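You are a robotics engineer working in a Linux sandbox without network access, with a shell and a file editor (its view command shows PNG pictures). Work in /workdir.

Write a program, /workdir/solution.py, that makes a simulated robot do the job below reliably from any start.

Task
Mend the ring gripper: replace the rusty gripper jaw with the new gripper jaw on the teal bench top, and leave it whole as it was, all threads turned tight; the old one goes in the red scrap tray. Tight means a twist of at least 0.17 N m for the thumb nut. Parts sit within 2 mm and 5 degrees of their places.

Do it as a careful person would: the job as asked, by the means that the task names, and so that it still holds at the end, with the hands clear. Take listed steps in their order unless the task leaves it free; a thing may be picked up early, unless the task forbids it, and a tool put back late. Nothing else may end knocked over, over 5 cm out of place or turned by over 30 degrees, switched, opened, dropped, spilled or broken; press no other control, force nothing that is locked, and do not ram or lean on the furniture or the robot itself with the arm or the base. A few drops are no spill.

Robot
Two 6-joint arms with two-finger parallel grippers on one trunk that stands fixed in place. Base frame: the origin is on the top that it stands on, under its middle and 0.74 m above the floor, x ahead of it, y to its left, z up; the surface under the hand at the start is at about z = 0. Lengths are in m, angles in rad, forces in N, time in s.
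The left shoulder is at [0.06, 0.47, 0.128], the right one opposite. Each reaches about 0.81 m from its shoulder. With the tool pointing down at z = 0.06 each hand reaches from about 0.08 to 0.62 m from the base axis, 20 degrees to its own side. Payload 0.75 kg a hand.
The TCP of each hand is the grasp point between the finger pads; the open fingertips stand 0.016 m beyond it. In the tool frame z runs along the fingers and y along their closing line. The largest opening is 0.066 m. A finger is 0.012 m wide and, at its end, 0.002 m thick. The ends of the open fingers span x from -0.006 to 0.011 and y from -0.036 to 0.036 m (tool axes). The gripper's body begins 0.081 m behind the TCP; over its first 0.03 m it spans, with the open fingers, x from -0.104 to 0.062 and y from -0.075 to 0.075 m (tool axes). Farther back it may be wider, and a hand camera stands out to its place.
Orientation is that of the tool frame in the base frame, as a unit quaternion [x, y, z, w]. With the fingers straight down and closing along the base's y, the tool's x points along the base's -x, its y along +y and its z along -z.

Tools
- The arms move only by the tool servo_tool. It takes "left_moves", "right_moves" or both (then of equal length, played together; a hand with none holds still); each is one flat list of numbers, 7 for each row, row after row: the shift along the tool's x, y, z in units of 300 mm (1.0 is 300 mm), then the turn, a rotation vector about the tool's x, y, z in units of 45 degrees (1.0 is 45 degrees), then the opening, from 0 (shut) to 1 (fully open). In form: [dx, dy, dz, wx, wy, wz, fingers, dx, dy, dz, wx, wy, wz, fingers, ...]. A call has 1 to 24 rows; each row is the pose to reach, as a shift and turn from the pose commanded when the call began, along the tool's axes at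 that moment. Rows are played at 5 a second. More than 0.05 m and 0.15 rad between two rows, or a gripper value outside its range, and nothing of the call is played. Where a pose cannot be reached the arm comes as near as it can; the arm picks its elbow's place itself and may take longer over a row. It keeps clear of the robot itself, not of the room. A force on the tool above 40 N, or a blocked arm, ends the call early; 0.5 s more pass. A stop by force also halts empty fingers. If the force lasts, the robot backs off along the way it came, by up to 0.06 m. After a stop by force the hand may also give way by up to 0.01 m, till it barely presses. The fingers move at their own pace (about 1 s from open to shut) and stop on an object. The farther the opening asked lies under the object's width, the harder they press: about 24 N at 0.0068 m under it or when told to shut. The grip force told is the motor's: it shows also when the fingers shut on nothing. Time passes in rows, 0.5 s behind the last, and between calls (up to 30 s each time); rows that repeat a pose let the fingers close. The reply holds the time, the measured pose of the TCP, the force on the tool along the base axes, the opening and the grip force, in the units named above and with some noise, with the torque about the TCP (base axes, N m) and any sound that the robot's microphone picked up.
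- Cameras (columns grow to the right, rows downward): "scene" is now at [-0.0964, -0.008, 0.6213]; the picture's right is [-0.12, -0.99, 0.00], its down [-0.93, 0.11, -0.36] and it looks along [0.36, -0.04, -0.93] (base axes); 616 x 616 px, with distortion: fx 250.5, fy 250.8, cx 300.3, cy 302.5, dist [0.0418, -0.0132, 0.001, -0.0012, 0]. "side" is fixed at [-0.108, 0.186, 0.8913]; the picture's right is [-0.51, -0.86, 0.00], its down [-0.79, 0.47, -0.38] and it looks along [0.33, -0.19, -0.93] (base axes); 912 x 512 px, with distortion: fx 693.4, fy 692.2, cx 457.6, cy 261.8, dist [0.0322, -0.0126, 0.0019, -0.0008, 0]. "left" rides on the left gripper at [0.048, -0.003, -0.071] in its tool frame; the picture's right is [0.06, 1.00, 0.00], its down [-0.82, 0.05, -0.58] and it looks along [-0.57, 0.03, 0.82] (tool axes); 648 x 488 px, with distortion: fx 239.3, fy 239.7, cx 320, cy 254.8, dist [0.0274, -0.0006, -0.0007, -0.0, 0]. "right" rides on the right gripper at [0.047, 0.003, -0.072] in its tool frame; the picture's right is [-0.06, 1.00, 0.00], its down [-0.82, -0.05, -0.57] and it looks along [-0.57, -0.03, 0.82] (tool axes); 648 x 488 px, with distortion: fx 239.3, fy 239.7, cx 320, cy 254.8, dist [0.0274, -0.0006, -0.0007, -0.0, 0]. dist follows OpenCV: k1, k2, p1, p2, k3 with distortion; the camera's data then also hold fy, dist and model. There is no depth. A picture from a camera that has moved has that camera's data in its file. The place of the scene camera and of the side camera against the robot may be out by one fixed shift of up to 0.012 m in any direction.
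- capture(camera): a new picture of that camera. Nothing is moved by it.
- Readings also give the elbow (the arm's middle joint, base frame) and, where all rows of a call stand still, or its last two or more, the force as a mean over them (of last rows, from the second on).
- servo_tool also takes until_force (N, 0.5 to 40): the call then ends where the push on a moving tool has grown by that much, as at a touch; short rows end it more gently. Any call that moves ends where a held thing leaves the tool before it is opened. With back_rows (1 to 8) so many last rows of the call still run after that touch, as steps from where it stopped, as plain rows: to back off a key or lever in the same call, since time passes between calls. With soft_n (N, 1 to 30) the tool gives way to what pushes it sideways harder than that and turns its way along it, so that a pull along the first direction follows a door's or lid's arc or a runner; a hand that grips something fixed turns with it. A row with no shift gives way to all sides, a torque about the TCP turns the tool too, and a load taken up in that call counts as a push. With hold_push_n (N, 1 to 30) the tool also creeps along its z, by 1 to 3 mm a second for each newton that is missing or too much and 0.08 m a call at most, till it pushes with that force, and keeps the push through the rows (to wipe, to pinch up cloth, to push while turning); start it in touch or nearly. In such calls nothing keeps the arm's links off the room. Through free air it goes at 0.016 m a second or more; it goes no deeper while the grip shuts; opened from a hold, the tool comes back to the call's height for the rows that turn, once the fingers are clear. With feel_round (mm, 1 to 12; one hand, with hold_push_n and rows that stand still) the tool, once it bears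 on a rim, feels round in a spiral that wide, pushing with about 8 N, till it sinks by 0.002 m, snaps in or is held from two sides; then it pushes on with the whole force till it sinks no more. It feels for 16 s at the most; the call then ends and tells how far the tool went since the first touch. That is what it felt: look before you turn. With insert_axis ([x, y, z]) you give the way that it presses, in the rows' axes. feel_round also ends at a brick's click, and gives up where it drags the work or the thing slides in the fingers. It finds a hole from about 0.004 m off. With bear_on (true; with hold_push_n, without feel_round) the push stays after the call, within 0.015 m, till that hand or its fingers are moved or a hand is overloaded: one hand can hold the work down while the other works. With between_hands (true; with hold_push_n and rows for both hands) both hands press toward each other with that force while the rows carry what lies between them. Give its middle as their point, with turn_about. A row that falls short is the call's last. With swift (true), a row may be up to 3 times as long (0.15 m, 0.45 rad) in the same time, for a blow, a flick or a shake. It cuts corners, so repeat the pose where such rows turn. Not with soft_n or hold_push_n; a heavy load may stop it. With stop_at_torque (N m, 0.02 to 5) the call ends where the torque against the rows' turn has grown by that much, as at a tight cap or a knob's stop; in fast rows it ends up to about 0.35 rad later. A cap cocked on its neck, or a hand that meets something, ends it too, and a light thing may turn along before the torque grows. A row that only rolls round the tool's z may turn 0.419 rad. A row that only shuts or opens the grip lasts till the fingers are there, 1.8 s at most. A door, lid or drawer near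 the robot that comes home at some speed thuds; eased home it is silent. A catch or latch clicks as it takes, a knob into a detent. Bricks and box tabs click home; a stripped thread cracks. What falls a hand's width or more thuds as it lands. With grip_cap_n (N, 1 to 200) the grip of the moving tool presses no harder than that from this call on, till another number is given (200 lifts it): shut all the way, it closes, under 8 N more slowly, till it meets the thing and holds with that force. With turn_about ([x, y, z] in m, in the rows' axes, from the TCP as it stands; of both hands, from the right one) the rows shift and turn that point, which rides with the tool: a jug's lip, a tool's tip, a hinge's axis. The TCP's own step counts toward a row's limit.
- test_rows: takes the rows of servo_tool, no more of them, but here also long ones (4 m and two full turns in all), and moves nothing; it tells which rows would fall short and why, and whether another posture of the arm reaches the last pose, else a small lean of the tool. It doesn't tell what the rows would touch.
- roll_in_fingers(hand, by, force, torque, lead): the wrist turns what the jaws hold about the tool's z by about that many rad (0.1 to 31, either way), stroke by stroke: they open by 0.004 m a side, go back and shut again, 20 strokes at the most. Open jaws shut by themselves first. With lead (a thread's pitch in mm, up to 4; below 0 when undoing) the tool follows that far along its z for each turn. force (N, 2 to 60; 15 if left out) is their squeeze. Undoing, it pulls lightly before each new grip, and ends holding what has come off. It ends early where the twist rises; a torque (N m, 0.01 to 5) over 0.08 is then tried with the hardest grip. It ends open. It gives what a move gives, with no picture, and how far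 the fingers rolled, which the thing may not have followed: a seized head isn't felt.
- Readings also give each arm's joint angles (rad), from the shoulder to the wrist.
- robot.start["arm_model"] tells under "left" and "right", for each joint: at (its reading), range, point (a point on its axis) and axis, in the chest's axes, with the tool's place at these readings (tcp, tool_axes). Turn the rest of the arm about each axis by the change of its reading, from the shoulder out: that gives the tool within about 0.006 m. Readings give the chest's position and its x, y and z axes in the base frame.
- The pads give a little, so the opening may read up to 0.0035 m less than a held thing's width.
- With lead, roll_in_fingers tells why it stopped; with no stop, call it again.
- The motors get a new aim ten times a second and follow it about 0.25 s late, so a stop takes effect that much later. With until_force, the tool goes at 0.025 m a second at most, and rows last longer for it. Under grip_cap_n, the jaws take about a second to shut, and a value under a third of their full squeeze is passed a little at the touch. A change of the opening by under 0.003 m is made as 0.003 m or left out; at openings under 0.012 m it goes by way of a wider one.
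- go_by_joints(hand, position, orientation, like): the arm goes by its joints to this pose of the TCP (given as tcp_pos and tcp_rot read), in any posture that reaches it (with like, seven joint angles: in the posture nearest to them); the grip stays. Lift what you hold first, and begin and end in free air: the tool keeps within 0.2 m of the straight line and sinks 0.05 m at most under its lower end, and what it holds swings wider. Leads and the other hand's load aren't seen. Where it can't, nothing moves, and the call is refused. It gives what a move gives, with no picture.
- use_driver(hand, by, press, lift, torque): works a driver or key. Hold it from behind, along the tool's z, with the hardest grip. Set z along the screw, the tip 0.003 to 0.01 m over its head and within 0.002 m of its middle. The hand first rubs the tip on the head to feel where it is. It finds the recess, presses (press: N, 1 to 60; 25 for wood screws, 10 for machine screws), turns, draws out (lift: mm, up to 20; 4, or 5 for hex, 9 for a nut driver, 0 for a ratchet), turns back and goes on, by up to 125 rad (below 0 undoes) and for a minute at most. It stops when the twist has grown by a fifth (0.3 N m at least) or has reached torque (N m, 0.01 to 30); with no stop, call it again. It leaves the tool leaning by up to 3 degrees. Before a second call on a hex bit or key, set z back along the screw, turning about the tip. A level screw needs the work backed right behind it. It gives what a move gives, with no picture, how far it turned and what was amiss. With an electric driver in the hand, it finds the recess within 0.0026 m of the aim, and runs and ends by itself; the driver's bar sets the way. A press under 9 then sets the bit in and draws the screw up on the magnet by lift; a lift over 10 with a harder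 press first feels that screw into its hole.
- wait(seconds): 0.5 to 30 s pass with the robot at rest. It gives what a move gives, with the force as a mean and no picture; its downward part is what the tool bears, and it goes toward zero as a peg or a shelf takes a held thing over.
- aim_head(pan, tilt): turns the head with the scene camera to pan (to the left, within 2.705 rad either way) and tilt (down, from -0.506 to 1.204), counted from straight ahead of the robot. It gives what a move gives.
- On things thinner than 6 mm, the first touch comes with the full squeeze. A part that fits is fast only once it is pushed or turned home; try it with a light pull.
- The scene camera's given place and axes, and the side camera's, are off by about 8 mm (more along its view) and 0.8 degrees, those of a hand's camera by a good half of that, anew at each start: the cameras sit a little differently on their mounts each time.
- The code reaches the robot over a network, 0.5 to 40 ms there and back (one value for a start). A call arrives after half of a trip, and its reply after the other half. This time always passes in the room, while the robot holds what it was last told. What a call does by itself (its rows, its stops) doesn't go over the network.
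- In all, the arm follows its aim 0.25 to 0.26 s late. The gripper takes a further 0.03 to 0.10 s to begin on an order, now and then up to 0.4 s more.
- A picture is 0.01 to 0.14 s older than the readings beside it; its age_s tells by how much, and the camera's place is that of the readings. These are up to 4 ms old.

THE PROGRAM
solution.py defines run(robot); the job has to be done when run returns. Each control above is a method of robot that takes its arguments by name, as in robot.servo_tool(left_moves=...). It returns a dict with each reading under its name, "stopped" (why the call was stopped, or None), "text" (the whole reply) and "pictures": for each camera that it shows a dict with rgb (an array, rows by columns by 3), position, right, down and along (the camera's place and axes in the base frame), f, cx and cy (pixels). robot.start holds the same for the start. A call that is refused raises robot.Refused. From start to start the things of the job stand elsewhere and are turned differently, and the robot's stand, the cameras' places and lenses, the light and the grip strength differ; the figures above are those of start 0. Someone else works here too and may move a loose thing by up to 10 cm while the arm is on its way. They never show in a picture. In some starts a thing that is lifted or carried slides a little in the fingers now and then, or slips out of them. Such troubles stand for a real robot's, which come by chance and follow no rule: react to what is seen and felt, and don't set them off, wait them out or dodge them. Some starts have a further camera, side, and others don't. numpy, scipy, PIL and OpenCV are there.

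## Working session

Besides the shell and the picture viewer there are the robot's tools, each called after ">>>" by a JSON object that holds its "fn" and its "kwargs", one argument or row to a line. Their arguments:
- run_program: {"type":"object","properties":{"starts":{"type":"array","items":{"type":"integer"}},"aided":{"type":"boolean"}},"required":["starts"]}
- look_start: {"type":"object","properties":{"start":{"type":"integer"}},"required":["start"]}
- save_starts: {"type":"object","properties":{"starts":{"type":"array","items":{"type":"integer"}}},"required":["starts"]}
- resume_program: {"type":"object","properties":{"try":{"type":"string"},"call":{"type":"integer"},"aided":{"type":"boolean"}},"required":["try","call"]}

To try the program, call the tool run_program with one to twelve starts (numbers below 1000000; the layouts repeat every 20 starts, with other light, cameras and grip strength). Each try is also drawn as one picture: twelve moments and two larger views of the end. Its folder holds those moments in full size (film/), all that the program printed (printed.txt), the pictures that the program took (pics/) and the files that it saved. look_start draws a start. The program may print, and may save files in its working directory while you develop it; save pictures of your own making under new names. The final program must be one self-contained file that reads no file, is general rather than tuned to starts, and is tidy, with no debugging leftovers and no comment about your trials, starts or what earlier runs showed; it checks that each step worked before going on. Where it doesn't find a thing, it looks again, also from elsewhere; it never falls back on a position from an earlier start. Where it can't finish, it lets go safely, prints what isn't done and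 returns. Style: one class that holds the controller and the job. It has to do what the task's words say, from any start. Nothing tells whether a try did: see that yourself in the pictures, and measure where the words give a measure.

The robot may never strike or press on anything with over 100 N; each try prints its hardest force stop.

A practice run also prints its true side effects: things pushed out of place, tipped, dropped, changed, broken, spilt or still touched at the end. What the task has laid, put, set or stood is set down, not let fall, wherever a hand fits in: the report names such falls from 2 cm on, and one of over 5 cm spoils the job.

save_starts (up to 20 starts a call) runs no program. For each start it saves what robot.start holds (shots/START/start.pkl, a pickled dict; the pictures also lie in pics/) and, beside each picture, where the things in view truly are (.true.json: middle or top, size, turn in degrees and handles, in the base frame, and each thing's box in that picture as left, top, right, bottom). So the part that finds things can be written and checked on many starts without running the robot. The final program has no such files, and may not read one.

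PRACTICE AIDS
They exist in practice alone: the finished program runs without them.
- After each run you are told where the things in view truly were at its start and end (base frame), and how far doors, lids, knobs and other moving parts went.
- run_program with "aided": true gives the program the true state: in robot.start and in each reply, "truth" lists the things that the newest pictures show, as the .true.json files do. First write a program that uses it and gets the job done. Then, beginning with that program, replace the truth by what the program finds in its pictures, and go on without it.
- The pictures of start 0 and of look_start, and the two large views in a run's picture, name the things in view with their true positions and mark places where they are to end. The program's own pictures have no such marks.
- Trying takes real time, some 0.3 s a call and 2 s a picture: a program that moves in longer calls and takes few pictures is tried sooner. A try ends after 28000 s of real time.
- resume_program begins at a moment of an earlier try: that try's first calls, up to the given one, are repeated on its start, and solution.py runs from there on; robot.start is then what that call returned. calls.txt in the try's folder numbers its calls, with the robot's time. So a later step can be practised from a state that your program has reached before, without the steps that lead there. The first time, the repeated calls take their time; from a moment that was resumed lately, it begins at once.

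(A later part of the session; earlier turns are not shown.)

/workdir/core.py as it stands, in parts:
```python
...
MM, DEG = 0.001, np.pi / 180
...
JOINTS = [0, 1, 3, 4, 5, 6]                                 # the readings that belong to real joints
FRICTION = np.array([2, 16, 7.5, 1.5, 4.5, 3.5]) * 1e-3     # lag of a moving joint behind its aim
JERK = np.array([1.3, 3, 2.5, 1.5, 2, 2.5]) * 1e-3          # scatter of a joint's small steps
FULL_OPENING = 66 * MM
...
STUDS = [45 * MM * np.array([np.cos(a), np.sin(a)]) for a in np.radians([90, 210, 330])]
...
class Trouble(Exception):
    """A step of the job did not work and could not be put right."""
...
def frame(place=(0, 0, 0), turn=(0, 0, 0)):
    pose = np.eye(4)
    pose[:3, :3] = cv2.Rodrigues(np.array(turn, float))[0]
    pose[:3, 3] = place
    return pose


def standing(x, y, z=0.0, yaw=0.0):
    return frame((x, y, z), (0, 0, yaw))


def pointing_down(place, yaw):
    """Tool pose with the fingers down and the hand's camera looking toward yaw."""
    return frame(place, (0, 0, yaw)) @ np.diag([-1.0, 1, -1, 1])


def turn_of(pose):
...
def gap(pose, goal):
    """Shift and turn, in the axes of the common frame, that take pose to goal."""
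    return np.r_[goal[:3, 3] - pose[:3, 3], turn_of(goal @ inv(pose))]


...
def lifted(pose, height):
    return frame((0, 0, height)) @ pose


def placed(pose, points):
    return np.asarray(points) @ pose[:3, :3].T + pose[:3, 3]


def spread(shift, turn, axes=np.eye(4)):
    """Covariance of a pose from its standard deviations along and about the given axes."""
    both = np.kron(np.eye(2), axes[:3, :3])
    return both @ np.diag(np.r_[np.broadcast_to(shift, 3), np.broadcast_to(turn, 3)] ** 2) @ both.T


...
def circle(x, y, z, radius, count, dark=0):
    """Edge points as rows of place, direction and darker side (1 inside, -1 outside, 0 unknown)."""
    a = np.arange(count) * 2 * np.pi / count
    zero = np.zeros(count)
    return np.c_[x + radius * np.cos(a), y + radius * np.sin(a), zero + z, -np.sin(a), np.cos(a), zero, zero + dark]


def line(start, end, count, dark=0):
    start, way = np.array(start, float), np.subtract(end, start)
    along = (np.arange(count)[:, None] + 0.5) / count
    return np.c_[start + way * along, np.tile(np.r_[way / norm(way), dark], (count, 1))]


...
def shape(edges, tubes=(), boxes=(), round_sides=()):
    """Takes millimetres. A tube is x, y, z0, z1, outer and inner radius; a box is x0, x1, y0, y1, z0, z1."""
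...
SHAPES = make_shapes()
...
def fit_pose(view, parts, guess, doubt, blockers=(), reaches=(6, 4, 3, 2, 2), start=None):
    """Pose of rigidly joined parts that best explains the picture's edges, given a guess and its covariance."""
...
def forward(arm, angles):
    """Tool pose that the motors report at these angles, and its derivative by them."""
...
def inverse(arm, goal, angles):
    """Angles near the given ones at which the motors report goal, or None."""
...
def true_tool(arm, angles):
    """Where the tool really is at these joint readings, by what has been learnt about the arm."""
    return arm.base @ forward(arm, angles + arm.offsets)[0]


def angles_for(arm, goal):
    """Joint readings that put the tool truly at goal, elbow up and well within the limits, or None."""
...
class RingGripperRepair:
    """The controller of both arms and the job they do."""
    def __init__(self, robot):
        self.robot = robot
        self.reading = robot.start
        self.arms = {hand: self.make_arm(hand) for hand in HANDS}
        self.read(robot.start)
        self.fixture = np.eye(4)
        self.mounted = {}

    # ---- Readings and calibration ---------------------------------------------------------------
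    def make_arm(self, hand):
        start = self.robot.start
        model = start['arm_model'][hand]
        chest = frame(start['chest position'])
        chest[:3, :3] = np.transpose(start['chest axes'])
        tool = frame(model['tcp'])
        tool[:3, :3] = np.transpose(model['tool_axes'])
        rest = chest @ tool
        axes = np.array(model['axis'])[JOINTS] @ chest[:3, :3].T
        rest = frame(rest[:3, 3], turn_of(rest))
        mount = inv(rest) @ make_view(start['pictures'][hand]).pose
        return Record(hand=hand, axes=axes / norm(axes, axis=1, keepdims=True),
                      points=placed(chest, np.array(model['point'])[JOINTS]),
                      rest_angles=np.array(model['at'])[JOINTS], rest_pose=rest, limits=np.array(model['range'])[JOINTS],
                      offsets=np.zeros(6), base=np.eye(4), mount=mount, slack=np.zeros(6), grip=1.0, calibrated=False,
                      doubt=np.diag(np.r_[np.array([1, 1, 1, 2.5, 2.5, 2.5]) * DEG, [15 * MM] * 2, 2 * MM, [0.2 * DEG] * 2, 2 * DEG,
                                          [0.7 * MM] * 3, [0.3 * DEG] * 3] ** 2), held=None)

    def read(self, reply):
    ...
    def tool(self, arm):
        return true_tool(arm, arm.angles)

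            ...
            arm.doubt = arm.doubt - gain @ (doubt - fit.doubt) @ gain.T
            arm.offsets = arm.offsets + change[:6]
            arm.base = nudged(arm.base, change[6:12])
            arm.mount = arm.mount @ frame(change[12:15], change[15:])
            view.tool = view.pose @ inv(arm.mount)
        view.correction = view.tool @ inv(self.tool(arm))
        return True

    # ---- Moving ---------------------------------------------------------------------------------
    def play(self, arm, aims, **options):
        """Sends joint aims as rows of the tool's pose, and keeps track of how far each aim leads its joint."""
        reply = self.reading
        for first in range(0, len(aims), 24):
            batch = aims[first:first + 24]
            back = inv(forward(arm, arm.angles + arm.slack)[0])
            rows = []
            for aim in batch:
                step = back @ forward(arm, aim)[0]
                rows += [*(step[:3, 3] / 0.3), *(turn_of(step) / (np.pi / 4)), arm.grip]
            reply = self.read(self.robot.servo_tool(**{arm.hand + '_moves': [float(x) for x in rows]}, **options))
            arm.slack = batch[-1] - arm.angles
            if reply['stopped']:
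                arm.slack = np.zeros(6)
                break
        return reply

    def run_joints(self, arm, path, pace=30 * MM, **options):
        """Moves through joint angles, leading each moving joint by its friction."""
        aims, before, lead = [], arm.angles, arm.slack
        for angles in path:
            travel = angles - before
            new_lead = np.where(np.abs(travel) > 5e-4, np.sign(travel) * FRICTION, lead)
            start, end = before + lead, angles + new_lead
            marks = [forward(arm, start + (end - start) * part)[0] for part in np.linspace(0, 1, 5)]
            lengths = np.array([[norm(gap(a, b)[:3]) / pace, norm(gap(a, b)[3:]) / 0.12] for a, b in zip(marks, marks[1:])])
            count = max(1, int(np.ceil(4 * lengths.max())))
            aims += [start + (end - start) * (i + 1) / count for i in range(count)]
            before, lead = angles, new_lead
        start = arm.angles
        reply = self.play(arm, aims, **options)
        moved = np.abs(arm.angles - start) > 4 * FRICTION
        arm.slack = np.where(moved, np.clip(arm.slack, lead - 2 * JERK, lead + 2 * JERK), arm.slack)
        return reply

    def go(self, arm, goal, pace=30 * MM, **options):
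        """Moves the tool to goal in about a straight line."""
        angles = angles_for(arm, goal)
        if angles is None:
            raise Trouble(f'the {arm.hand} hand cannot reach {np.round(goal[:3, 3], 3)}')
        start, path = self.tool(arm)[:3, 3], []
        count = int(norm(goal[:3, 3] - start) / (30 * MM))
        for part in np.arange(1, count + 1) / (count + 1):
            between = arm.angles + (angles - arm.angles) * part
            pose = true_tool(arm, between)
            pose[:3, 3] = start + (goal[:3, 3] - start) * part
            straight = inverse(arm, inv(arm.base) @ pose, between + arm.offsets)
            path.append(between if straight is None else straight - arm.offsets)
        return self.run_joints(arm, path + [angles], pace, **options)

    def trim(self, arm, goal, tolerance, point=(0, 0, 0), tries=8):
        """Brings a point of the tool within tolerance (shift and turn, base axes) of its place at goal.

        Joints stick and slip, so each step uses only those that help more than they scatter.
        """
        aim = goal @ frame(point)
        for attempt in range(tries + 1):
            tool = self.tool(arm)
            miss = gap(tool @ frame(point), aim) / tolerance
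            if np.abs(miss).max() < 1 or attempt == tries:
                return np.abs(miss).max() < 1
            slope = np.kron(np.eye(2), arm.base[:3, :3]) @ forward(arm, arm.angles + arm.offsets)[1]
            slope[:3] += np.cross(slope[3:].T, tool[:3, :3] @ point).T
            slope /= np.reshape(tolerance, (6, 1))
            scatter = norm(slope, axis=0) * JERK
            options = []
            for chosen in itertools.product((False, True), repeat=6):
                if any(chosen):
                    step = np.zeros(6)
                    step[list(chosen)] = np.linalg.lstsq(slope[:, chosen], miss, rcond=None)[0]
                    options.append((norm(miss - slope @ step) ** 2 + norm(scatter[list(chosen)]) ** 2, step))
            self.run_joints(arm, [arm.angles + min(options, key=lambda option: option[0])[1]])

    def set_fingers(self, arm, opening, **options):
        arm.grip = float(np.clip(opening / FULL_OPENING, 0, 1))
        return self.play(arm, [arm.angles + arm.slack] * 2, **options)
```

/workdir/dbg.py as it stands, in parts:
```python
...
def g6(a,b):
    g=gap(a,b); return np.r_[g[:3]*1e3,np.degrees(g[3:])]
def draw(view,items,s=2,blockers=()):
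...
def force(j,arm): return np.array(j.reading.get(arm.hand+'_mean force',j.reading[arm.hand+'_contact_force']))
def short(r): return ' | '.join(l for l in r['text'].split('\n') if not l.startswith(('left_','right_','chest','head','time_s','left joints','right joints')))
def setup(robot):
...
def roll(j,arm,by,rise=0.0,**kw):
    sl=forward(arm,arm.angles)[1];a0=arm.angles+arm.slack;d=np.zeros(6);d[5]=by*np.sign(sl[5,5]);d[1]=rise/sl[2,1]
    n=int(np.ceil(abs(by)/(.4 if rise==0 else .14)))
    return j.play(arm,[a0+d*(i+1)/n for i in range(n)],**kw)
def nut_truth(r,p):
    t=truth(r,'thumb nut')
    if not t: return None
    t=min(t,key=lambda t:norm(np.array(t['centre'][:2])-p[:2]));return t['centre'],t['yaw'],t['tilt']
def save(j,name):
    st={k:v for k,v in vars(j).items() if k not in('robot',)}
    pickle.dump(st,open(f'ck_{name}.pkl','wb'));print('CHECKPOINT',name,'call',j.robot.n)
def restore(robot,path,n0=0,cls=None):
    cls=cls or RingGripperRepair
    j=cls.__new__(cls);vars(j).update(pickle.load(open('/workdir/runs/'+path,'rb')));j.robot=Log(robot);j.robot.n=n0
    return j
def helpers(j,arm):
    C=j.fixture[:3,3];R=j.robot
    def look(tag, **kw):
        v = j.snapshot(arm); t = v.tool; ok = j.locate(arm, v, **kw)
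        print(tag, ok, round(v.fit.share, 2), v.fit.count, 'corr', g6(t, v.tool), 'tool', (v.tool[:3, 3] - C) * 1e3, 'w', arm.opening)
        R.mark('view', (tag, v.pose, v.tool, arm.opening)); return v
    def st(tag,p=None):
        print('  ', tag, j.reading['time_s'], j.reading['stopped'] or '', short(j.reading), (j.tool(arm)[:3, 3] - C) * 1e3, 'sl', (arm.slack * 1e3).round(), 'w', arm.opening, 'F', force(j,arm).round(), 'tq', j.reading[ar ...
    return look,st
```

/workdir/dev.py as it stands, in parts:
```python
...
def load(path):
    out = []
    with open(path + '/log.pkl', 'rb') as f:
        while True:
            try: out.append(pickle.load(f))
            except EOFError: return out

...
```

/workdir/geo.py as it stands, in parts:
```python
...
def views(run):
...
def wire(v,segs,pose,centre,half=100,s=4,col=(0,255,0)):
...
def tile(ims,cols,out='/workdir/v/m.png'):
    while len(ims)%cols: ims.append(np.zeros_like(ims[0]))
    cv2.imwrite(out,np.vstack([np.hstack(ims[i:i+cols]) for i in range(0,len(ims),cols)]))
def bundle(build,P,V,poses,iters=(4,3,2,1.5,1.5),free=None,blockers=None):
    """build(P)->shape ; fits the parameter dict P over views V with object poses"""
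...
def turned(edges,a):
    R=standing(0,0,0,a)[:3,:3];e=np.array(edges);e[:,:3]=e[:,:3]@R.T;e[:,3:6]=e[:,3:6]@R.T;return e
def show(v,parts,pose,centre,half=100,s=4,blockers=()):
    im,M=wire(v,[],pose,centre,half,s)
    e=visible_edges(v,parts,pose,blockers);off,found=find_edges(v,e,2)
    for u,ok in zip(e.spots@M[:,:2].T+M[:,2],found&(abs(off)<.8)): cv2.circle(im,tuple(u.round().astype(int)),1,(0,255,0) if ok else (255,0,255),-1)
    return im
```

View /workdir/v/m.png

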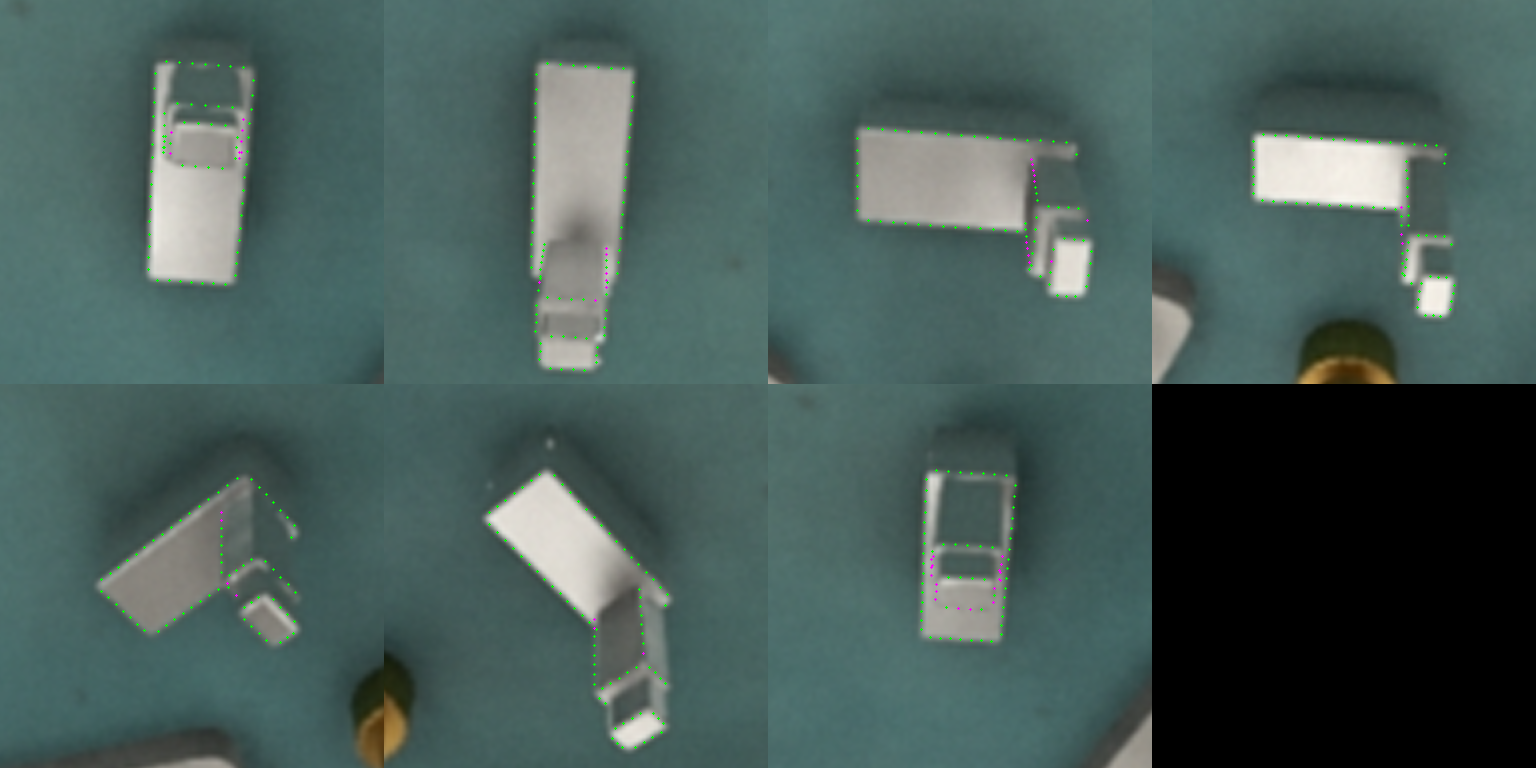

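```bash
cd /workdir
cat > an14.py <<'EOF'
from dbg import *
import sys
def chain(runs):
    L=[]
    for name,n in runs:
        X=load('/workdir/runs/'+name)
        if not L: start=X[0][2]
        X=[x for x in X if x[0] not in('mark','start')]
        L+=X[:n] if n else X
    return start,L
start,L=chain([('007_start7',298),('008_start7',88),('009_start7',0)])
class Fake: pass
f=Fake();f.start=start;j=RingGripperRepair(f);arm=j.arms['left'];aim=arm.angles.copy();cmd=forward(arm,aim)[0]
D=[]
for n,(k,kw,r,_) in enumerate(L):
    if k!='servo_tool': continue
    a0=arm.angles.copy();j.read(r)
    if 'left_moves' in kw:
        m=np.array(kw['left_moves']).reshape(-1,7)
        c0=cmd;prev=aim
        for row in m:
            prev=aim;cmd=c0@frame(row[:3]*.3,row[3:6]*np.pi/4);aim=inverse(arm,cmd,aim)
        if 'now the measured' in r['text']: aim=arm.angles.copy();cmd=forward(arm,aim)[0];print('anchor',n);continue
        D.append((n,arm.angles-a0,aim-arm.angles,aim-prev,arm.angles.copy(),j.tool(arm)[:3,3],r['left_contact_force']))
pickle.dump(D,open('band.pkl','wb'))
for part in ((0,150),(200,600)):
  print(part)
  for jn in range(6):
    for s in (1,-1):
        x=np.array([d[2][jn] for d in D if part[0]<=d[0]<part[1] and s*d[1][jn]>.02 and s*d[3][jn]>.003 and d[5][2]>.05])*1e3
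        if len(x): print(jn,s,len(x),'med',np.median(x).round(1),'pct',np.percentile(x,[10,25,75,90]).round(1))
EOF
python3 an14.py
```

```text
anchor 183Traceback (most recent call last):
  File "/workdir/an14.py", line 22, in <module>
    prev=aim;cmd=c0@frame(row[:3]*.3,row[3:6]*np.pi/4);aim=inverse(arm,cmd,aim)
                                                           ~~~~~~~^^^^^^^^^^^^^
  File "/workdir/core.py", line 333, in inverse
    angles += step * min(1.0, 0.4 / np.abs(step).max())
ValueError: non-broadcastable output operand with shape () doesn't match the broadcast shape (6,)
```

```bash
cd /workdir && python3 - <<'EOF'
import re
s=open('an14.py').read()
s=s.replace("aim=inverse(arm,cmd,aim)\n","x=inverse(arm,cmd,aim);aim=x if x is not None else aim\n")
s=s.replace("        D.append(","        if np.abs(aim-arm.angles).max()>.12: print('far',n,(aim-arm.angles).round(2),short(r));aim=arm.angles.copy();cmd=forward(arm,aim)[0];continue\n        D.append(")
open('an14.py','w').write(s)
EOF
python3 an14.py | cut -c1-250
```

```text
anchor 183
far 187 [-0.    0.01  0.    0.01  0.01 -1.39] left hand out of reach, approached as far as the arm can: row 8 (row 8: joint 6 at its end (1 is at the shoulder); short by 0.001 m and 0.157 rad) | heard: thud | stops so far: 1, the hardest at 58 N
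(0, 150)
0 1 5 med 1.9 pct [-0.2  1.4  2.9  3.6]
0 -1 1 med -6.3 pct [-6.3 -6.3 -6.3 -6.3]
1 1 3 med 8.5 pct [ 8.3  8.3 11.5 13.3]
1 -1 4 med -23.8 pct [-24.7 -24.6 -22.6 -21.7]
2 1 7 med 9.4 pct [ 7.5  8.5 12.8 14.8]
2 -1 7 med -4.9 pct [-10.1  -7.7  -3.7  -3.1]
4 1 6 med 4.2 pct [1.2 2.2 6.  6.7]
4 -1 7 med -8.9 pct [-11.2 -10.   -7.9  -6.1]
5 1 19 med 12.7 pct [ 1.1 10.6 14.  15.7]
5 -1 19 med -10.7 pct [-16.3 -13.8  -6.7  -3.7]
(200, 600)
0 1 8 med 5.2 pct [ 2.3  3.7  9.3 12.9]
0 -1 12 med -1.8 pct [-3.1 -2.9  0.3  4.2]
1 1 21 med -0.5 pct [-7.5 -4.2  1.5  3.7]
1 -1 21 med -30.5 pct [-46.9 -41.2 -20.9 -16. ]
2 1 28 med 12.5 pct [ 4.8  9.1 18.1 20.3]
2 -1 41 med -8.1 pct [-17.3 -11.2  -1.7   1.7]
4 1 46 med 1.6 pct [-3.3 -1.4  4.6  7.7]
4 -1 26 med -10.3 pct [-16.3 -14.1  -7.7  -4.6]
5 1 28 med 27.0 pct [22.3 24.3 29.4 31.6]
5 -1 27 med 11.1 pct [ 4.2  7.8 14.5 20. ]
```

```bash
cd /workdir && cat > solution.py <<'EOF'
import sys; sys.path.insert(0, '/workdir')
from dbg import *
def run(robot):
    j = restore(robot,'009_start7/ck_jawup.pkl',440); arm=j.arms['left']; C=j.fixture[:3,3]; R=j.robot
    g=pointing_down(C+[0.00016,-.0282,.13],-np.pi/2)
    j.go(arm,g)
    aim=arm.angles+arm.slack*.3;j.play(arm,[aim]*2)
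    for jn,step,n in ((3,.001,12),(4,.0015,14),(0,.001,12),(2,.002,14),(1,.003,14)):
        sl=forward(arm,arm.angles)[1][:3,jn];p0=np.array(j.reading['left_tcp_pos']);e0=arm.encoders.copy()
        for s,m in ((1,n),(-1,2*n),(1,n)):
            out=[];enc=[]
            for k in range(m):
                aim=aim.copy();aim[jn]+=s*step;w=aim.copy();w[5]+=.03
                j.play(arm,[w,aim]);out.append((np.array(j.reading['left_tcp_pos'])-p0)@sl/(sl@sl)*1e3);enc.append(round((arm.encoders-e0)[jn]*1e3))
            print('ramp',jn,s*step,np.array(out).round(1).tolist(),enc,((arm.encoders-e0)*1e3).round())
EOF
```

```text
(no output)
```

>>> {"fn": "resume_program", "kwargs": {
  "try": "009_start7",
  "call": 440,
  "aided": true
}}

```text
start 7: the program ran to its end; ended at 813 s after 266 calls; force stops 0; side effects: head old jaw is still touched; picture: runs/012_start7/film.png
truly, at the start (base frame, m): gripper jaw middle [0.324, 0.161, 0.024], turned -156.0 degrees; gripper jaw middle [0.272, 0.043, 0.066], turned 30.0 degrees; gripper jaw middle [0.228, 0.043, 0.066], turned 150.0 degrees; jaw cover middle [0.25, 0.03, 0.072], turned -90.0 degrees; guard ring middle [0.25, 0.03, 0.075], turned -90.0 degrees; thumb nut middle [0.289, 0.008, 0.086], turned -90.0 degrees; thumb nut middle [0.25, 0.075, 0.086], turned -90.0 degrees; thumb nut middle [0.211, 0.008, 0.086], turned -90.0 degrees; rusty gripper jaw middle [0.25, 0.005, 0.066], turned -90.0 degrees; red scrap tray top [0.147, -0.201, 0.004], turned -96.0 degrees; leaflet middle [0.503, 0.026, 0.133], turned -90.0 degrees; scrap tray middle [0.147, -0.201, 0.015], turned -96.0 degrees
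truly, at the end (base frame, m): gripper jaw middle [0.324, 0.161, 0.024], turned -156.0 degrees; gripper jaw middle [0.272, 0.043, 0.066], turned 30.0 degrees; gripper jaw middle [0.226, 0.045, 0.068], turned 150.0 degrees; jaw cover middle [0.117, 0.22, 0.012], turned -90.0 degrees; guard ring middle [0.241, 0.268, 0.01], turned -90.0 degrees; thumb nut middle [0.353, 0.106, 0.017], turned 140.0 degrees; thumb nut middle [0.201, 0.161, 0.017], turned 121.0 degrees; thumb nut middle [0.114, 0.051, 0.01], turned 119.0 degrees; rusty gripper jaw middle [0.246, 0.004, 0.138], turned -90.0 degrees; red scrap tray top [0.147, -0.201, 0.004], turned -96.0 degrees; leaflet middle [0.504, 0.026, 0.133], turned -90.0 degrees; scrap tray middle [0.147, -0.201, 0.015], turned -96.0 degrees
2.5, 22.2, 20.1, 18.8, 15.2, 14.7, 11.5, 12.3, 11.2, 10.4, 5.5, 8.1, 3.1, 2.8, 0.3, 0.0, -3.9, -4.1, -4.4, -8.4, -8.9, -12.2, -14.1, -14.2, -14.8, -17.2, -18.1, -18.2] [17, 19, 17, 19, 14, 14, 10, 10, 10, 10, 1, 7, 3, 3, 1, 1, -2, -2, -2, -7, -7, -6, -11, -11, -11, -13, -14, -14] [  0.   0.  -4.  -2. -14.   0.]
ramp 4 0.0015 [-18.6, -18.7, -18.9, -14.6, -16.1, -15.7, -11.4, -11.3, -6.0, -9.2, -8.1, -7.8, -4.9, -0.8] [-14, -14, -14, -11, -13, -13, -13, -13, -4, -6, -6, -6, -4, -4] [ 0. -1.  1.  1. -4. -7.]
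ramp 0 0.001 [-0.9, -0.5, -0.1, 2.5, 3.0, 3.0, 3.8, 4.3, 7.1, 7.6, 11.5, 11.9] [0, 0, 0, 4, 4, 4, 4, 4, 7, 7, 12, 12] [12.  1. -1. -1.  4.  7.]
ramp 0 -0.001 [12.3, 9.8, 10.1, 8.9, 7.1, 5.1, 4.4, 4.6, 3.6, 3.9, 1.7, 0.7, -0.8, -3.2, -2.6, -3.5, -4.7, -6.6, -7.5, -8.0, -10.5, -11.5, -11.3, -11.9] [12, 11, 11, 9, 7, 5, 5, 5, 4, 4, 2, 0, -2, -3, -3, -3, -5, -7, -9, -9, -10, -12, -12, -12] [-12.   0.   4.   0.   0.   5.]
ramp 0 0.001 [-12.6, -12.5, -11.3, -10.7, -10.1, -9.1, -8.3, -6.9, -4.8, -4.8, -2.9, -2.3] [-12, -12, -10, -10, -10, -9, -9, -7, -5, -5, -2, -2] [-2.  0. -1. -1.  4.  9.]
ramp 2 0.002 [0.1, 1.8, 1.4, 4.3, 5.7, 6.6, 7.6, 8.9, 8.9, 10.2, 10.8, 14.8, 17.2, 17.8] [1, 0, 1, 3, 5, 7, 7, 7, 7, 8, 8, 12, 14, 15] [ 0.  1. 15.  3.  7. -2.]
ramp 2 -0.002 [18.2, 21.2, 21.3, 21.3, 18.6, 18.1, 17.6, 14.7, 13.7, 12.9, 12.1, 11.7, 11.1, 4.6, 1.1, -1.2, -3.0, -1.3, -5.5, -5.3, -6.5, -9.2, -11.0, -15.3, -16.4, -15.7, -16.6, -16.9] [15, 21, 21, 21, 17, 15, 15, 15, 14, 12, 12, 10, 10, 5, 1, 0, 0, 1, -4, -4, -4, -7, -7, -12, -12, -12, -14, -14] [  6.  -2. -14.   0.  -6.  -2.]
ramp 2 0.002 [-17.1, -17.2, -16.8, -16.6, -16.4, -16.6, -13.1, -10.8, -7.4, -2.7, -0.7, -0.6, -1.3, -1.5] [-14, -14, -14, -14, -14, -12, -11, -7, -4, 1, 3, 1, 1, 1] [ 6. -2.  1.  1.  0. -2.]
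ramp 1 0.003 [0.4, 0.4, 0.8, 1.0, 1.6, 5.5, 9.6, 12.2, 12.8, 18.8, 19.4, 23.9, 28.9, 29.1] [0, 0, 0, 0, 0, 5, 9, 10, 10, 17, 17, 23, 28, 28] [ 1. 28.  0.  0.  0.  7.]
ramp 1 -0.003 [29.5, 29.3, 30.0, 30.0, 30.6, 31.4, 31.2, 30.8, 29.1, 28.5, 28.1, 28.3, 27.7, 26.1, 22.8, 19.6, 18.7, 18.1, 15.9, 14.9, 13.9, 4.9, 1.0, -4.5, -8.1, -12.0, -12.6, -13.4] [28, 30, 30, 30, 30, 30, 28, 28, 28, 28, 28, 26, 26, 23, 19, 16, 14, 12, 10, 9, 9, 0, -4, -11, -14, -18, -19, -19] [  1. -19.   9.  -3.  -4.   9.]
ramp 1 0.003 [-14.0, -14.8, -15.9, -14.3, -14.5, -14.4, -14.8, -15.9, -15.9, -16.5, -16.7, -16.5, -16.1, -11.2] [-19, -21, -21, -21, -21, -21, -21, -21, -21, -21, -21, -21, -21, -16] [  0. -16.   7.  -1.  -6.   2.]
```

```bash
cd /workdir && head -5 runs/012_start7/printed.txt
```

```text
ramp 3 0.001 [0.0, 1.3, -1.2, 0.4, 0.2, 2.0, 3.1, 2.7, 5.5, 10.7, 14.0, 10.1] [0, 1, 3, 5, 5, 7, 8, 5, 7, 10, 14, 10] [ 0. -2. -5. 10.  0. 10.]
ramp 3 -0.001 [8.1, 11.2, 9.3, 6.6, 7.0, 4.6, 4.8, 5.8, 1.9, 1.7, 0.9, -0.4, -3.6, -3.0, -4.4, -2.8, -5.0, -9.1, -9.4, -9.6, -10.8, -11.9, -13.2, -14.3] [8, 10, 8, 7, 7, 5, 3, 5, 1, 1, 0, 0, -2, -4, -5, -4, -4, -7, -7, -7, -9, -9, -11, -11] [ -2.  -6.  -7. -11.   1.   0.]
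ramp 3 0.001 [-12.4, -11.5, -9.9, -7.4, -8.2, -6.1, -6.9, -4.4, -2.0, -1.2, 2.2, 0.6] [-9, -11, -9, -7, -7, -5, -5, -5, -4, -4, 0, 0] [ 0. -6. -5.  0.  0.  5.]
ramp 4 0.0015 [1.3, 1.8, 2.0, 3.8, 5.5, 7.7, 8.1, 8.2, 15.4, 17.0, 16.8, 16.7, 16.6, 20.5] [0, 1, 1, 3, 5, 7, 7, 7, 14, 15, 15, 15, 15, 15] [-2.  0.  3.  1. 15. -5.]
ramp 4 -0.0015 [22.5, 22.2, 20.1, 18.8, 15.2, 14.7, 11.5, 12.3, 11.2, 10.4, 5.5, 8.1, 3.1, 2.8, 0.3, 0.0, -3.9, -4.1, -4.4, -8.4, -8.9, -12.2, -14.1, -14.2, -14.8, -17.2, -18.1, -18.2] [17, 19, 17, 19, 14, 14, 10, 10, 10, 10, 1, 7, 3, 3, 1, 1, -2, -2, -2, -7, -7, -6, -11, -11, -11, -13, -14, -14] [  0.   0.  -4.  -2. -14.   0.]
```

```bash
cd /workdir && cat > an15.py <<'EOF'
from geo import *
V=[v for v in views('009_start7') if v.tag in('empty',)];F=standing(.25,.03)
def build(P):
    g=Record(**P)
    e=[line((12,s*g.w+g.c,g.top),(41,s*g.w+g.c,g.top),20) for s in (1,-1)]+[line((g.out,-6,g.top),(g.out,6,g.top),8),line((g.inn,-6,g.hub),(g.inn,6,g.hub),8),circle(0,0,g.top,55.05,90)]
    return shape([turned(np.vstack(e),SLOTS[2])])
P=dict(w=7.3,c=0.,top=49.6,out=42.4,inn=8.6,hub=49.)
P=bundle(build,P,V,[F]*3,iters=(3,2,1.5,1.5))
tile([show(v,[(build(P),np.eye(4))],F,(0,-22,50),60,4) for v in V],3)
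EOF
python3 an15.py
```

```text
w=7.45(0.03) c=0.14(0.03) top=49.43(0.08) out=42.73(0.08) inn=8.33(0.10) hub=50.53(0.78) inl 0.85 324
```

View /workdir/v/m.png

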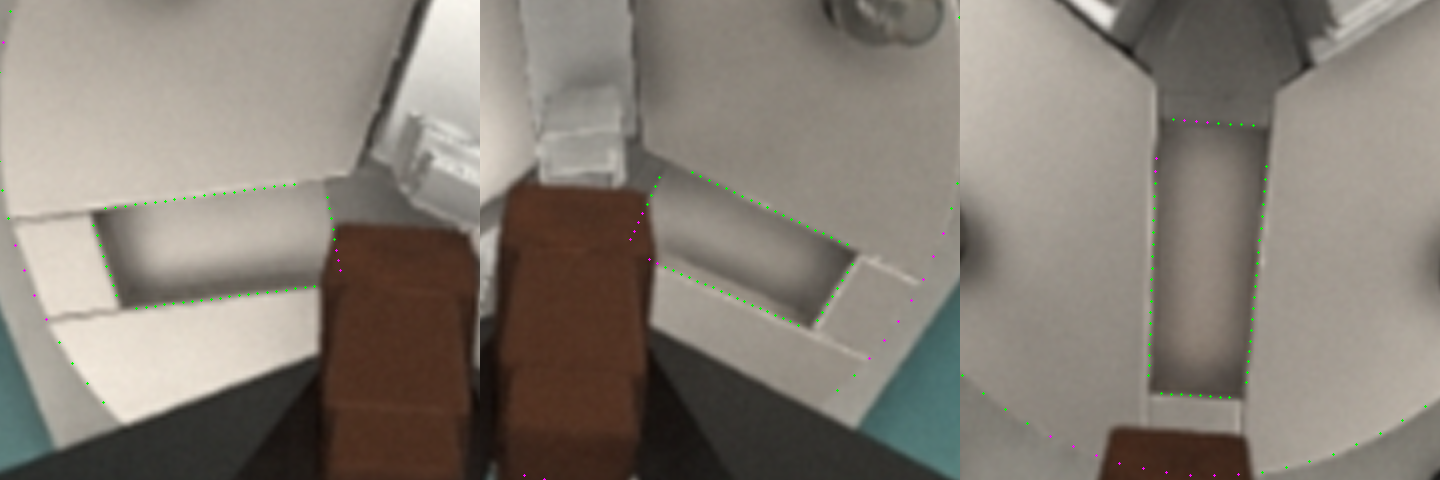

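```bash
cd /workdir
python3 - <<'EOF'
s=open('core.py').read()
a=s.index("    # ---- Moving ---")
new='''    # ---- Moving ---------------------------------------------------------------------------------
    def play(self, arm, aims, **options):
        """Sends joint aims as rows of the tool's pose, which count from the aim sent last."""
        reply = self.reading
        for first in range(0, len(aims), 24):
            batch = aims[first:first + 24]
            back = inv(forward(arm, arm.aim)[0])
            rows = []
            for aim in batch:
                step = back @ forward(arm, aim)[0]
                rows += [*(step[:3, 3] / 0.3), *(turn_of(step) / (np.pi / 4)), arm.grip]
            reply = self.read(self.robot.servo_tool(**{arm.hand + '_moves': [float(x) for x in rows]}, **options))
            arm.aim = batch[-1]
            if reply['stopped'] or 'out of reach' in reply['text']:
                arm.aim = arm.angles
                break
        return reply

    def run_joints(self, arm, path, pace=30 * MM, free=True, **options):
        """Moves through joint angles, leading each moving joint by its friction; in free air it learns that lead."""
        aims, before, start = [], arm.angles, arm.aim
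        way = np.zeros(6)
        for angles in path:
            way = np.where(np.abs(angles - before) > 3e-4, np.sign(angles - before), way)
            end = np.where(way == 0, start, angles + arm.sag + way * arm.friction)
            marks = [forward(arm, start + (end - start) * part)[0] for part in np.linspace(0, 1, 5)]
            lengths = np.array([[norm(gap(a, b)[:3]) / pace, norm(gap(a, b)[3:]) / 0.12] for a, b in zip(marks, marks[1:])])
            count = max(1, int(np.ceil(4 * lengths.max())))
            aims += [start + (end - start) * (i + 1) / count for i in range(count)]
            before, start = angles, end
        far = np.abs(path[-1] - arm.angles).max() > 0.1
        reply = self.play(arm, aims, **options)
        if free and arm.aim is not arm.angles:
            short = np.clip(path[-1] - arm.angles, -0.02, 0.02) * (way != 0)
            arm.sag = arm.sag + short * (0.7 if far else 0.45)
            arm.friction = np.clip(arm.friction + way * short * (0.1 if far else 0.25), FRICTION / 2, FRICTION * 1.6)
        return reply

    def go(self, arm, goal, pace=30 * MM, **options):
        """Moves the tool to goal in about a straight line."""
        angles = angles_for(arm, goal)
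        if angles is None:
            raise Trouble(f'the {arm.hand} hand cannot reach {np.round(goal[:3, 3], 3)}')
        start, path = self.tool(arm)[:3, 3], []
        count = int(norm(goal[:3, 3] - start) / (30 * MM))
        for part in np.arange(1, count + 1) / (count + 1):
            between = arm.angles + (angles - arm.angles) * part
            pose = true_tool(arm, between)
            pose[:3, 3] = start + (goal[:3, 3] - start) * part
            straight = inverse(arm, inv(arm.base) @ pose, between + arm.offsets)
            path.append(between if straight is None else straight - arm.offsets)
        return self.run_joints(arm, path + [angles], pace, **options)

    def fine_step(self, arm, goal, tolerance, point):
        """The joint step that brings a point of the tool toward its place at goal, and the miss in tolerances.

        Joints scatter when they move, so the step uses only those that help more than they scatter.
        """
        tool = self.tool(arm)
        miss = gap(tool @ frame(point), goal @ frame(point)) / tolerance
        slope = np.kron(np.eye(2), arm.base[:3, :3]) @ forward(arm, arm.angles + arm.offsets)[1]
        slope[:3] += np.cross(slope[3:].T, tool[:3, :3] @ point).T
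        slope /= np.reshape(tolerance, (6, 1))
        scatter = norm(slope, axis=0) * JERK
        options = []
        for chosen in map(list, itertools.product((False, True), repeat=6)):
            if any(chosen):
                step = np.zeros(6)
                step[chosen] = np.linalg.lstsq(slope[:, chosen], miss, rcond=None)[0]
                options.append((norm(miss - slope @ step) ** 2 + norm(scatter[chosen]) ** 2, step))
        return min(options, key=lambda option: option[0])[1], np.abs(miss).max()

    def trim(self, arm, goal, tolerance, point=(0, 0, 0), tries=8):
        """Brings a point of the tool within tolerance (shift and turn, base axes) of its place at goal."""
        for attempt in range(tries + 1):
            step, miss = self.fine_step(arm, goal, tolerance, point)
            if miss < 1 or attempt == tries:
                return miss < 1
            self.run_joints(arm, [arm.angles + step])

    def set_fingers(self, arm, opening, **options):
        arm.grip = float(np.clip(opening / FULL_OPENING, 0, 1))
        return self.play(arm, [arm.aim] * 2, **options)
'''
s=s[:a]+new
s=s.replace("FRICTION = np.array([2, 16, 7.5, 1.5, 4.5, 3.5]) * 1e-3 ","FRICTION = np.array([2, 19, 7.0, 1.5, 3.5, 6.0]) * 1e-3 ")
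s=s.replace("slack=np.zeros(6), grip=1.0","sag=np.zeros(6), friction=FRICTION, grip=1.0")
s=s.replace("        self.read(robot.start)\n","        self.read(robot.start)\n        for arm in self.arms.values():\n            arm.aim = arm.angles\n")
open('core.py','w').write(s)
d=open('dbg.py').read()
d=d.replace("j.robot.n=n0\n","j.robot.n=n0\n    for a in j.arms.values():\n        if not hasattr(a,'aim'): a.aim=a.angles+a.slack;a.sag=np.zeros(6);a.friction=FRICTION\n")
d=d.replace("(arm.slack * 1e3)","((arm.aim-arm.angles) * 1e3)").replace("a0=arm.angles+arm.slack","a0=arm.aim")
d=d.replace("if not l.startswith(('left_',","if not l.startswith(('stops so far','left_',")
open('dbg.py','w').write(d)
EOF
cat > solution.py <<'EOF'
import sys; sys.path.insert(0, '/workdir')
from dbg import *
def run(robot):
    j = restore(robot,'007_start7/ck_nut0.pkl',95); arm=j.arms['left']; C=j.fixture[:3,3]; R=j.robot; look, st = helpers(j, arm)
    p=C+[*STUDS[0],0]
    tol = np.r_[.4 * MM, .4 * MM, 1.0 * MM, [.8 * DEG] * 3]
    def inhand(guess=None):
        v=look('hand');g=standing(*p[:2],v.tool[2,3]-.027) if guess is None else v.tool@guess
        f=fit_pose(v,[(SHAPES['nut'],np.eye(4))],g,spread((2*MM,2*MM,3*MM),(1*DEG,1*DEG,.01)),reaches=(12,8,5,3,2,2))
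        h=inv(v.tool)@f.pose;print('   inhand',f.share,h[:3,3]*1e3,'world',g6(standing(*p),f.pose),nut_truth(j.reading,p));return h
    j.go(arm,pointing_down(p+[0,0,.12],-1.57))
    h=inhand();h=inhand(h)
    bottom=h[:3,3]
    for off in ((0,0),(.001,0),(0,-.001),(-.002,0),(0,.002),(.003,0),(0,0)):
        tool=pointing_down(p+[*off,0.077],-1.57)@frame(-bottom)
        j.go(arm,lifted(tool,.004));j.trim(arm,lifted(tool,.003),tol,bottom,tries=5)
        print('off',off,(placed(j.tool(arm),bottom)-p)*1e3)
        step,_=j.fine_step(arm,lifted(tool,-.007),tol,bottom);j.run_joints(arm,[arm.angles+step],pace=.008,free=False)
        print('   landed',(placed(j.tool(arm),bottom)-p)*1e3,force(j,arm),nut_truth(j.reading,p),short(j.reading));h=inhand(h);bottom=h[:3,3]
    save(j,'nutlanded')
    roll(j,arm,-3.0);st('rolled',p);h=inhand(h)
EOF
```

```text
(no output)
```

>>> {"fn": "resume_program", "kwargs": {
  "try": "007_start7",
  "call": 95,
  "aided": true
}}

```text
start 7: the program ran to its end; ended at 164 s after 50 calls; force stops 0; side effects: head nut is still touched; picture: runs/013_start7/film.png
truly, at the start (base frame, m): gripper jaw middle [0.324, 0.161, 0.024], turned -156.0 degrees; gripper jaw middle [0.272, 0.043, 0.066], turned 30.0 degrees; gripper jaw middle [0.228, 0.043, 0.066], turned 150.0 degrees; jaw cover middle [0.25, 0.03, 0.072], turned -90.0 degrees; guard ring middle [0.25, 0.03, 0.075], turned -90.0 degrees; thumb nut middle [0.289, 0.008, 0.086], turned -90.0 degrees; thumb nut middle [0.25, 0.075, 0.086], turned -90.0 degrees; thumb nut middle [0.211, 0.008, 0.086], turned -90.0 degrees; rusty gripper jaw middle [0.25, 0.005, 0.066], turned -90.0 degrees; red scrap tray top [0.147, -0.201, 0.004], turned -96.0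 degrees; leaflet middle [0.503, 0.026, 0.133], turned -90.0 degrees; scrap tray middle [0.147, -0.201, 0.015], turned -96.0 degrees
truly, at the end (base frame, m): gripper jaw middle [0.324, 0.161, 0.024], turned -156.0 degrees; gripper jaw middle [0.272, 0.043, 0.066], turned 30.0 degrees; gripper jaw middle [0.228, 0.043, 0.066], turned 150.0 degrees; jaw cover middle [0.25, 0.03, 0.072], turned -90.0 degrees; guard ring middle [0.25, 0.03, 0.075], turned -90.0 degrees; thumb nut middle [0.289, 0.008, 0.086], turned -90.0 degrees; thumb nut middle [0.25, 0.075, 0.092], turned -51.0 degrees; thumb nut middle [0.211, 0.008, 0.086], turned -90.0 degrees; rusty gripper jaw middle [0.25, 0.005, 0.066], turned -90.0 degrees; red scrap tray top [0.147, -0.201, 0.004], turned -96.0 degrees; leaflet middle [0.503, 0.026, 0.133], turned -90.0 degrees; scrap tray middle [0.147, -0.201, 0.015], turned -96.0 degrees
3 79.37]
   landed [ 0.04 -1.6  74.66] [ 3.7 -9.8  3.6] ([0.25, 0.075, 0.092], 100.0, 0) 
hand True 0.67 85 corr [ 0.07 -0.16  0.07  0.22  0.04 -0.03] tool [ 0.07 44.54 96.25] w 0.0178
   inhand 0.8695652173913043 [-1.4  -0.02 21.62] world [ 0.   -2.07 74.65 -0.86  0.01 -0.01] ([0.25, 0.075, 0.092], 100.0, 0)
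off (0, -0.001) [ 0.08 -1.14 80.  ]
   landed [ 2.51 -7.34 75.53] [  5.1 -12.3  13. ] ([0.252, 0.07, 0.094], 100.0, 10) 
hand True 0.75 97 corr [-0.02 -0.1   0.13  0.22 -0.07 -0.  ] tool [ 2.22 39.49 97.23] w 0.0175
   inhand 0.6 [-5.81  0.85 23.27] world [  3.41 -11.8   74.1    0.05  -1.11   0.01] ([0.252, 0.07, 0.094], 100.0, 10)
off (-0.002, 0) [-1.38  0.27 80.63]
   landed [-1.75 -0.16 72.84] [-5.6 13.2  5.3] ([0.247, 0.081, 0.095], 100.0, 4) 
hand True 0.79 93 corr [-0.08  0.63  0.22 -0.22  0.02 -0.04] tool [-2.7  51.02 96.39] w 0.0173
   inhand 0.6363636363636364 [-1.17  0.2  19.78] world [-2.5   4.99 76.6   0.   -0.22  0.05] ([0.247, 0.081, 0.095], 100.0, 4)
off (0, 0.002) [ 0.08  1.74 80.58]
   landed [ 0.39 -0.19 73.17] [ 2.  -8.2 14.4] ([0.25, 0.075, 0.092], 102.0, 0) 
hand True 0.66 82 corr [ 0.14 -0.07  0.12  0.25 -0.03  0.  ] tool [ 0.18 46.06 93.06] w 0.0173
   inhand 1.0 [-1.9   0.04 17.41] world [ 0.35 -0.89 75.66 -0.41 -0.51 -0.07] ([0.25, 0.075, 0.092], 102.0, 0)
off (0.003, 0) [ 2.61  0.   80.65]
   landed [ 3.61 -0.87 78.14] [-3.9  9.7  8. ] ([0.253, 0.075, 0.095], 102.0, 2) 
hand True 0.69 86 corr [ 0.07 -0.07  0.08  0.13  0.02  0.03] tool [ 3.74 45.92 95.63] w 0.017
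   inhand 0.9545454545454546 [-1.6   0.02 16.98] world [ 3.66 -0.61 78.65  0.07  0.64  0.28] ([0.253, 0.075, 0.095], 102.0, 2)
off (0, 0) [-0.42 -0.04 79.47]
   landed [ 0.04 -0.08 74.7 ] [-2.9  6.2  6.8] ([0.25, 0.075, 0.092], 101.0, 0) 
hand True 0.77 92 corr [-0.04  0.41 -0.14 -0.24 -0.07 -0.04] tool [ 0.   46.82 91.55] w 0.0166
   inhand 1.0 [-1.68 -0.18 16.12] world [-0.19  0.19 75.42  0.04  0.26 -0.12] ([0.25, 0.075, 0.092], 101.0, 0)
CHECKPOINT nutlanded call 143
   rolled 163.5  left hand out of reach, approached as far as the arm can: row 8 (row 8: joint 6 at its end (1 is at the shoulder); short by 0.001 m and 0.314 rad) [ 0.85 43.34 91.21] sl [0. 0. 0. 0. 0. 0.] w 0.0166 F [-3.  6.  4.] tq 0.14 ([0.25, 0.075, 0.092], -51.0, 0)
hand True 0.73 102 corr [-0.22  0.23 -0.53  0.06 -0.13  0.07] tool [ 0.63 43.57 90.68] w 0.0166
   inhand 0.9545454545454546 [-1.58 -0.19 16.17] world [   0.15    0.09   74.5     0.73    0.02 -152.25] ([0.25, 0.075, 0.092], -51.0, 0)
```

```bash
cd /workdir && head -12 runs/013_start7/printed.txt | cut -c1-200; python3 - <<'EOF'
from geo import *
V=views('013_start7');F=standing(.25,.03)
tile([wire(v,[],F,(0,45,88),64,3)[0] for v in V[:8]],4)
EOF
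```

```text
hand True 0.77 106 corr [-0.18 -0.35 -0.06  0.23 -0.   -0.06] tool [  1.01  44.86 117.98] w 0.018
   inhand 0.6363636363636364 [-0.82 -0.54 22.38] world [ 0.53 -0.73 95.59 -0.17 -0.12  0.  ] ([0.251, 0.076, 0.113], 101.0, 5)
hand True 0.8 109 corr [-0.1  -0.37 -0.04  0.23  0.02 -0.07] tool [  1.08  44.8  118.01] w 0.018
   inhand 0.6818181818181818 [-0.73 -0.47 22.15] world [ 0.67 -0.7  95.85 -0.21 -0.28 -0.02] ([0.251, 0.076, 0.113], 101.0, 5)
off (0, 0) [ 0.05  0.05 79.14]
   landed [-0.13 -1.1  73.86] [-5.  10.   8.1] ([0.25, 0.075, 0.092], 100.0, 0) 
hand True 0.68 86 corr [-0.15 -0.34  0.29  0.21  0.05 -0.01] tool [ 0.19 44.32 96.3 ] w 0.0178
   inhand 0.8636363636363636 [-1.    0.06 21.53] world [ 0.23 -1.63 74.77 -0.51 -0.09 -0.06] ([0.25, 0.075, 0.092], 100.0, 0)
off (0.001, 0) [ 1.33 -0.53 79.37]
   landed [ 0.04 -1.6  74.66] [ 3.7 -9.8  3.6] ([0.25, 0.075, 0.092], 100.0, 0) 
hand True 0.67 85 corr [ 0.07 -0.16  0.07  0.22  0.04 -0.03] tool [ 0.07 44.54 96.25] w 0.0178
   inhand 0.8695652173913043 [-1.4  -0.02 21.62] world [ 0.   -2.07 74.65 -0.86  0.01 -0.01] ([0.25, 0.075, 0.092], 100.0, 0)
```

View /workdir/v/m.png

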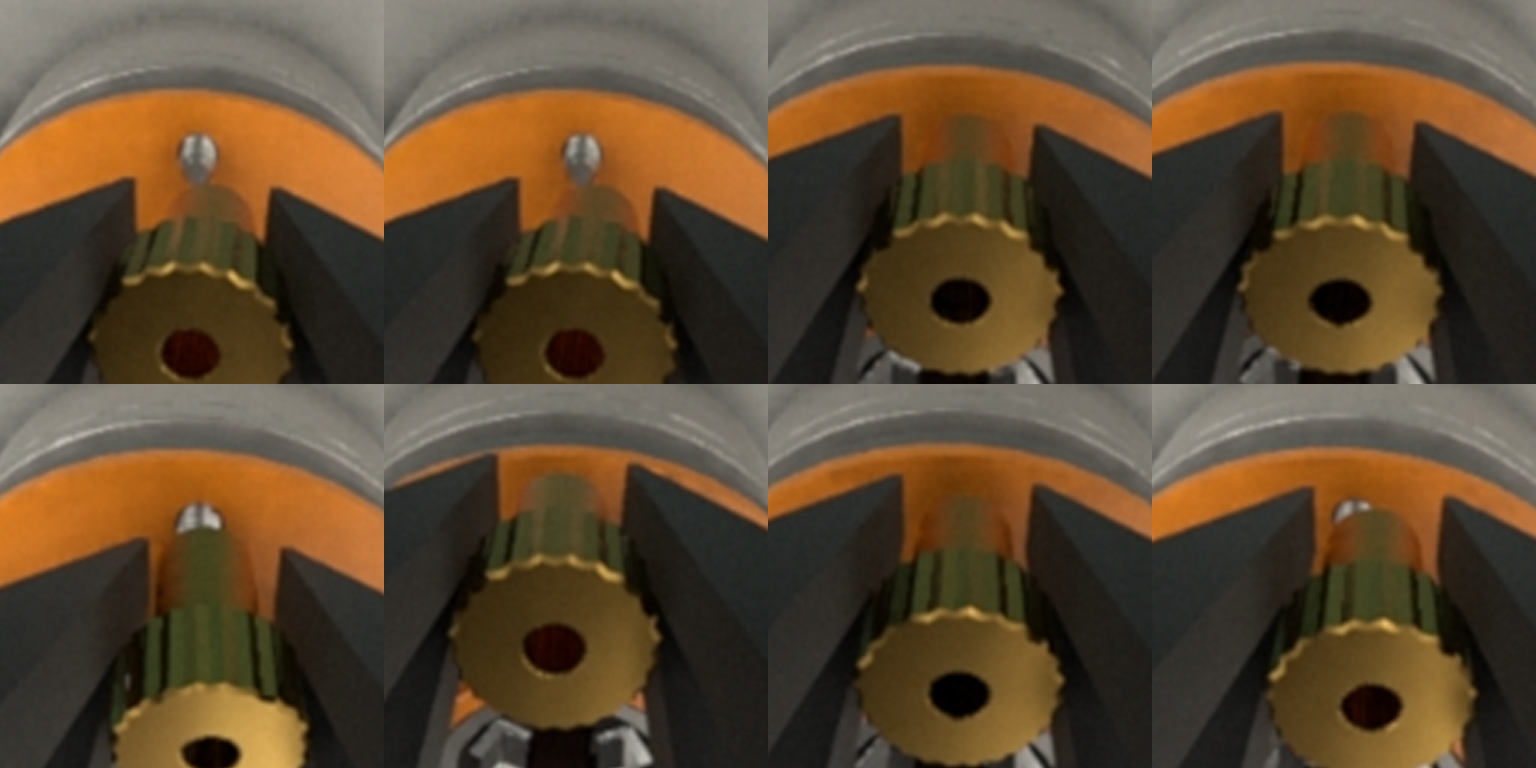

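```bash
cd /workdir && cat > an16.py <<'EOF'
from geo import *
V=views('013_start7');F=standing(.25,.03)
st=pickle.load(open('runs/007_start7/ck_nut0.pkl','rb'));parts=[(SHAPES['body'],np.eye(4))]+list(st['mounted'].values());print(list(st['mounted']))
ims=[]
for i in (3,8):
    v=V[i];N=standing(.25,.075,.075)
    f=fit_pose(v,parts,F,spread(3*MM,1.5*DEG),[(SHAPES['nut'],N)]);print(f.share,f.count,g6(F,f.pose))
    ims.append(draw(v,[(parts,F),([(SHAPES['nut'],np.eye(4))],N)],1))
    ims.append(draw(v,[(parts,f.pose),([(SHAPES['nut'],np.eye(4))],f.pose@inv(F)@N)],1))
tile([cv2.resize(i[:330,150:490],None,fx=2,fy=2) for i in ims],2)
EOF
python3 an16.py
```

```text
['cover', 'ring', 'nut 1', 'nut 2']
0.7948717948717948 93 [ 0.01 -0.13  0.21 -0.39 -0.01  0.01]
0.8504672897196262 91 [-0.01  0.05 -0.06  0.15 -0.   -0.01]
```

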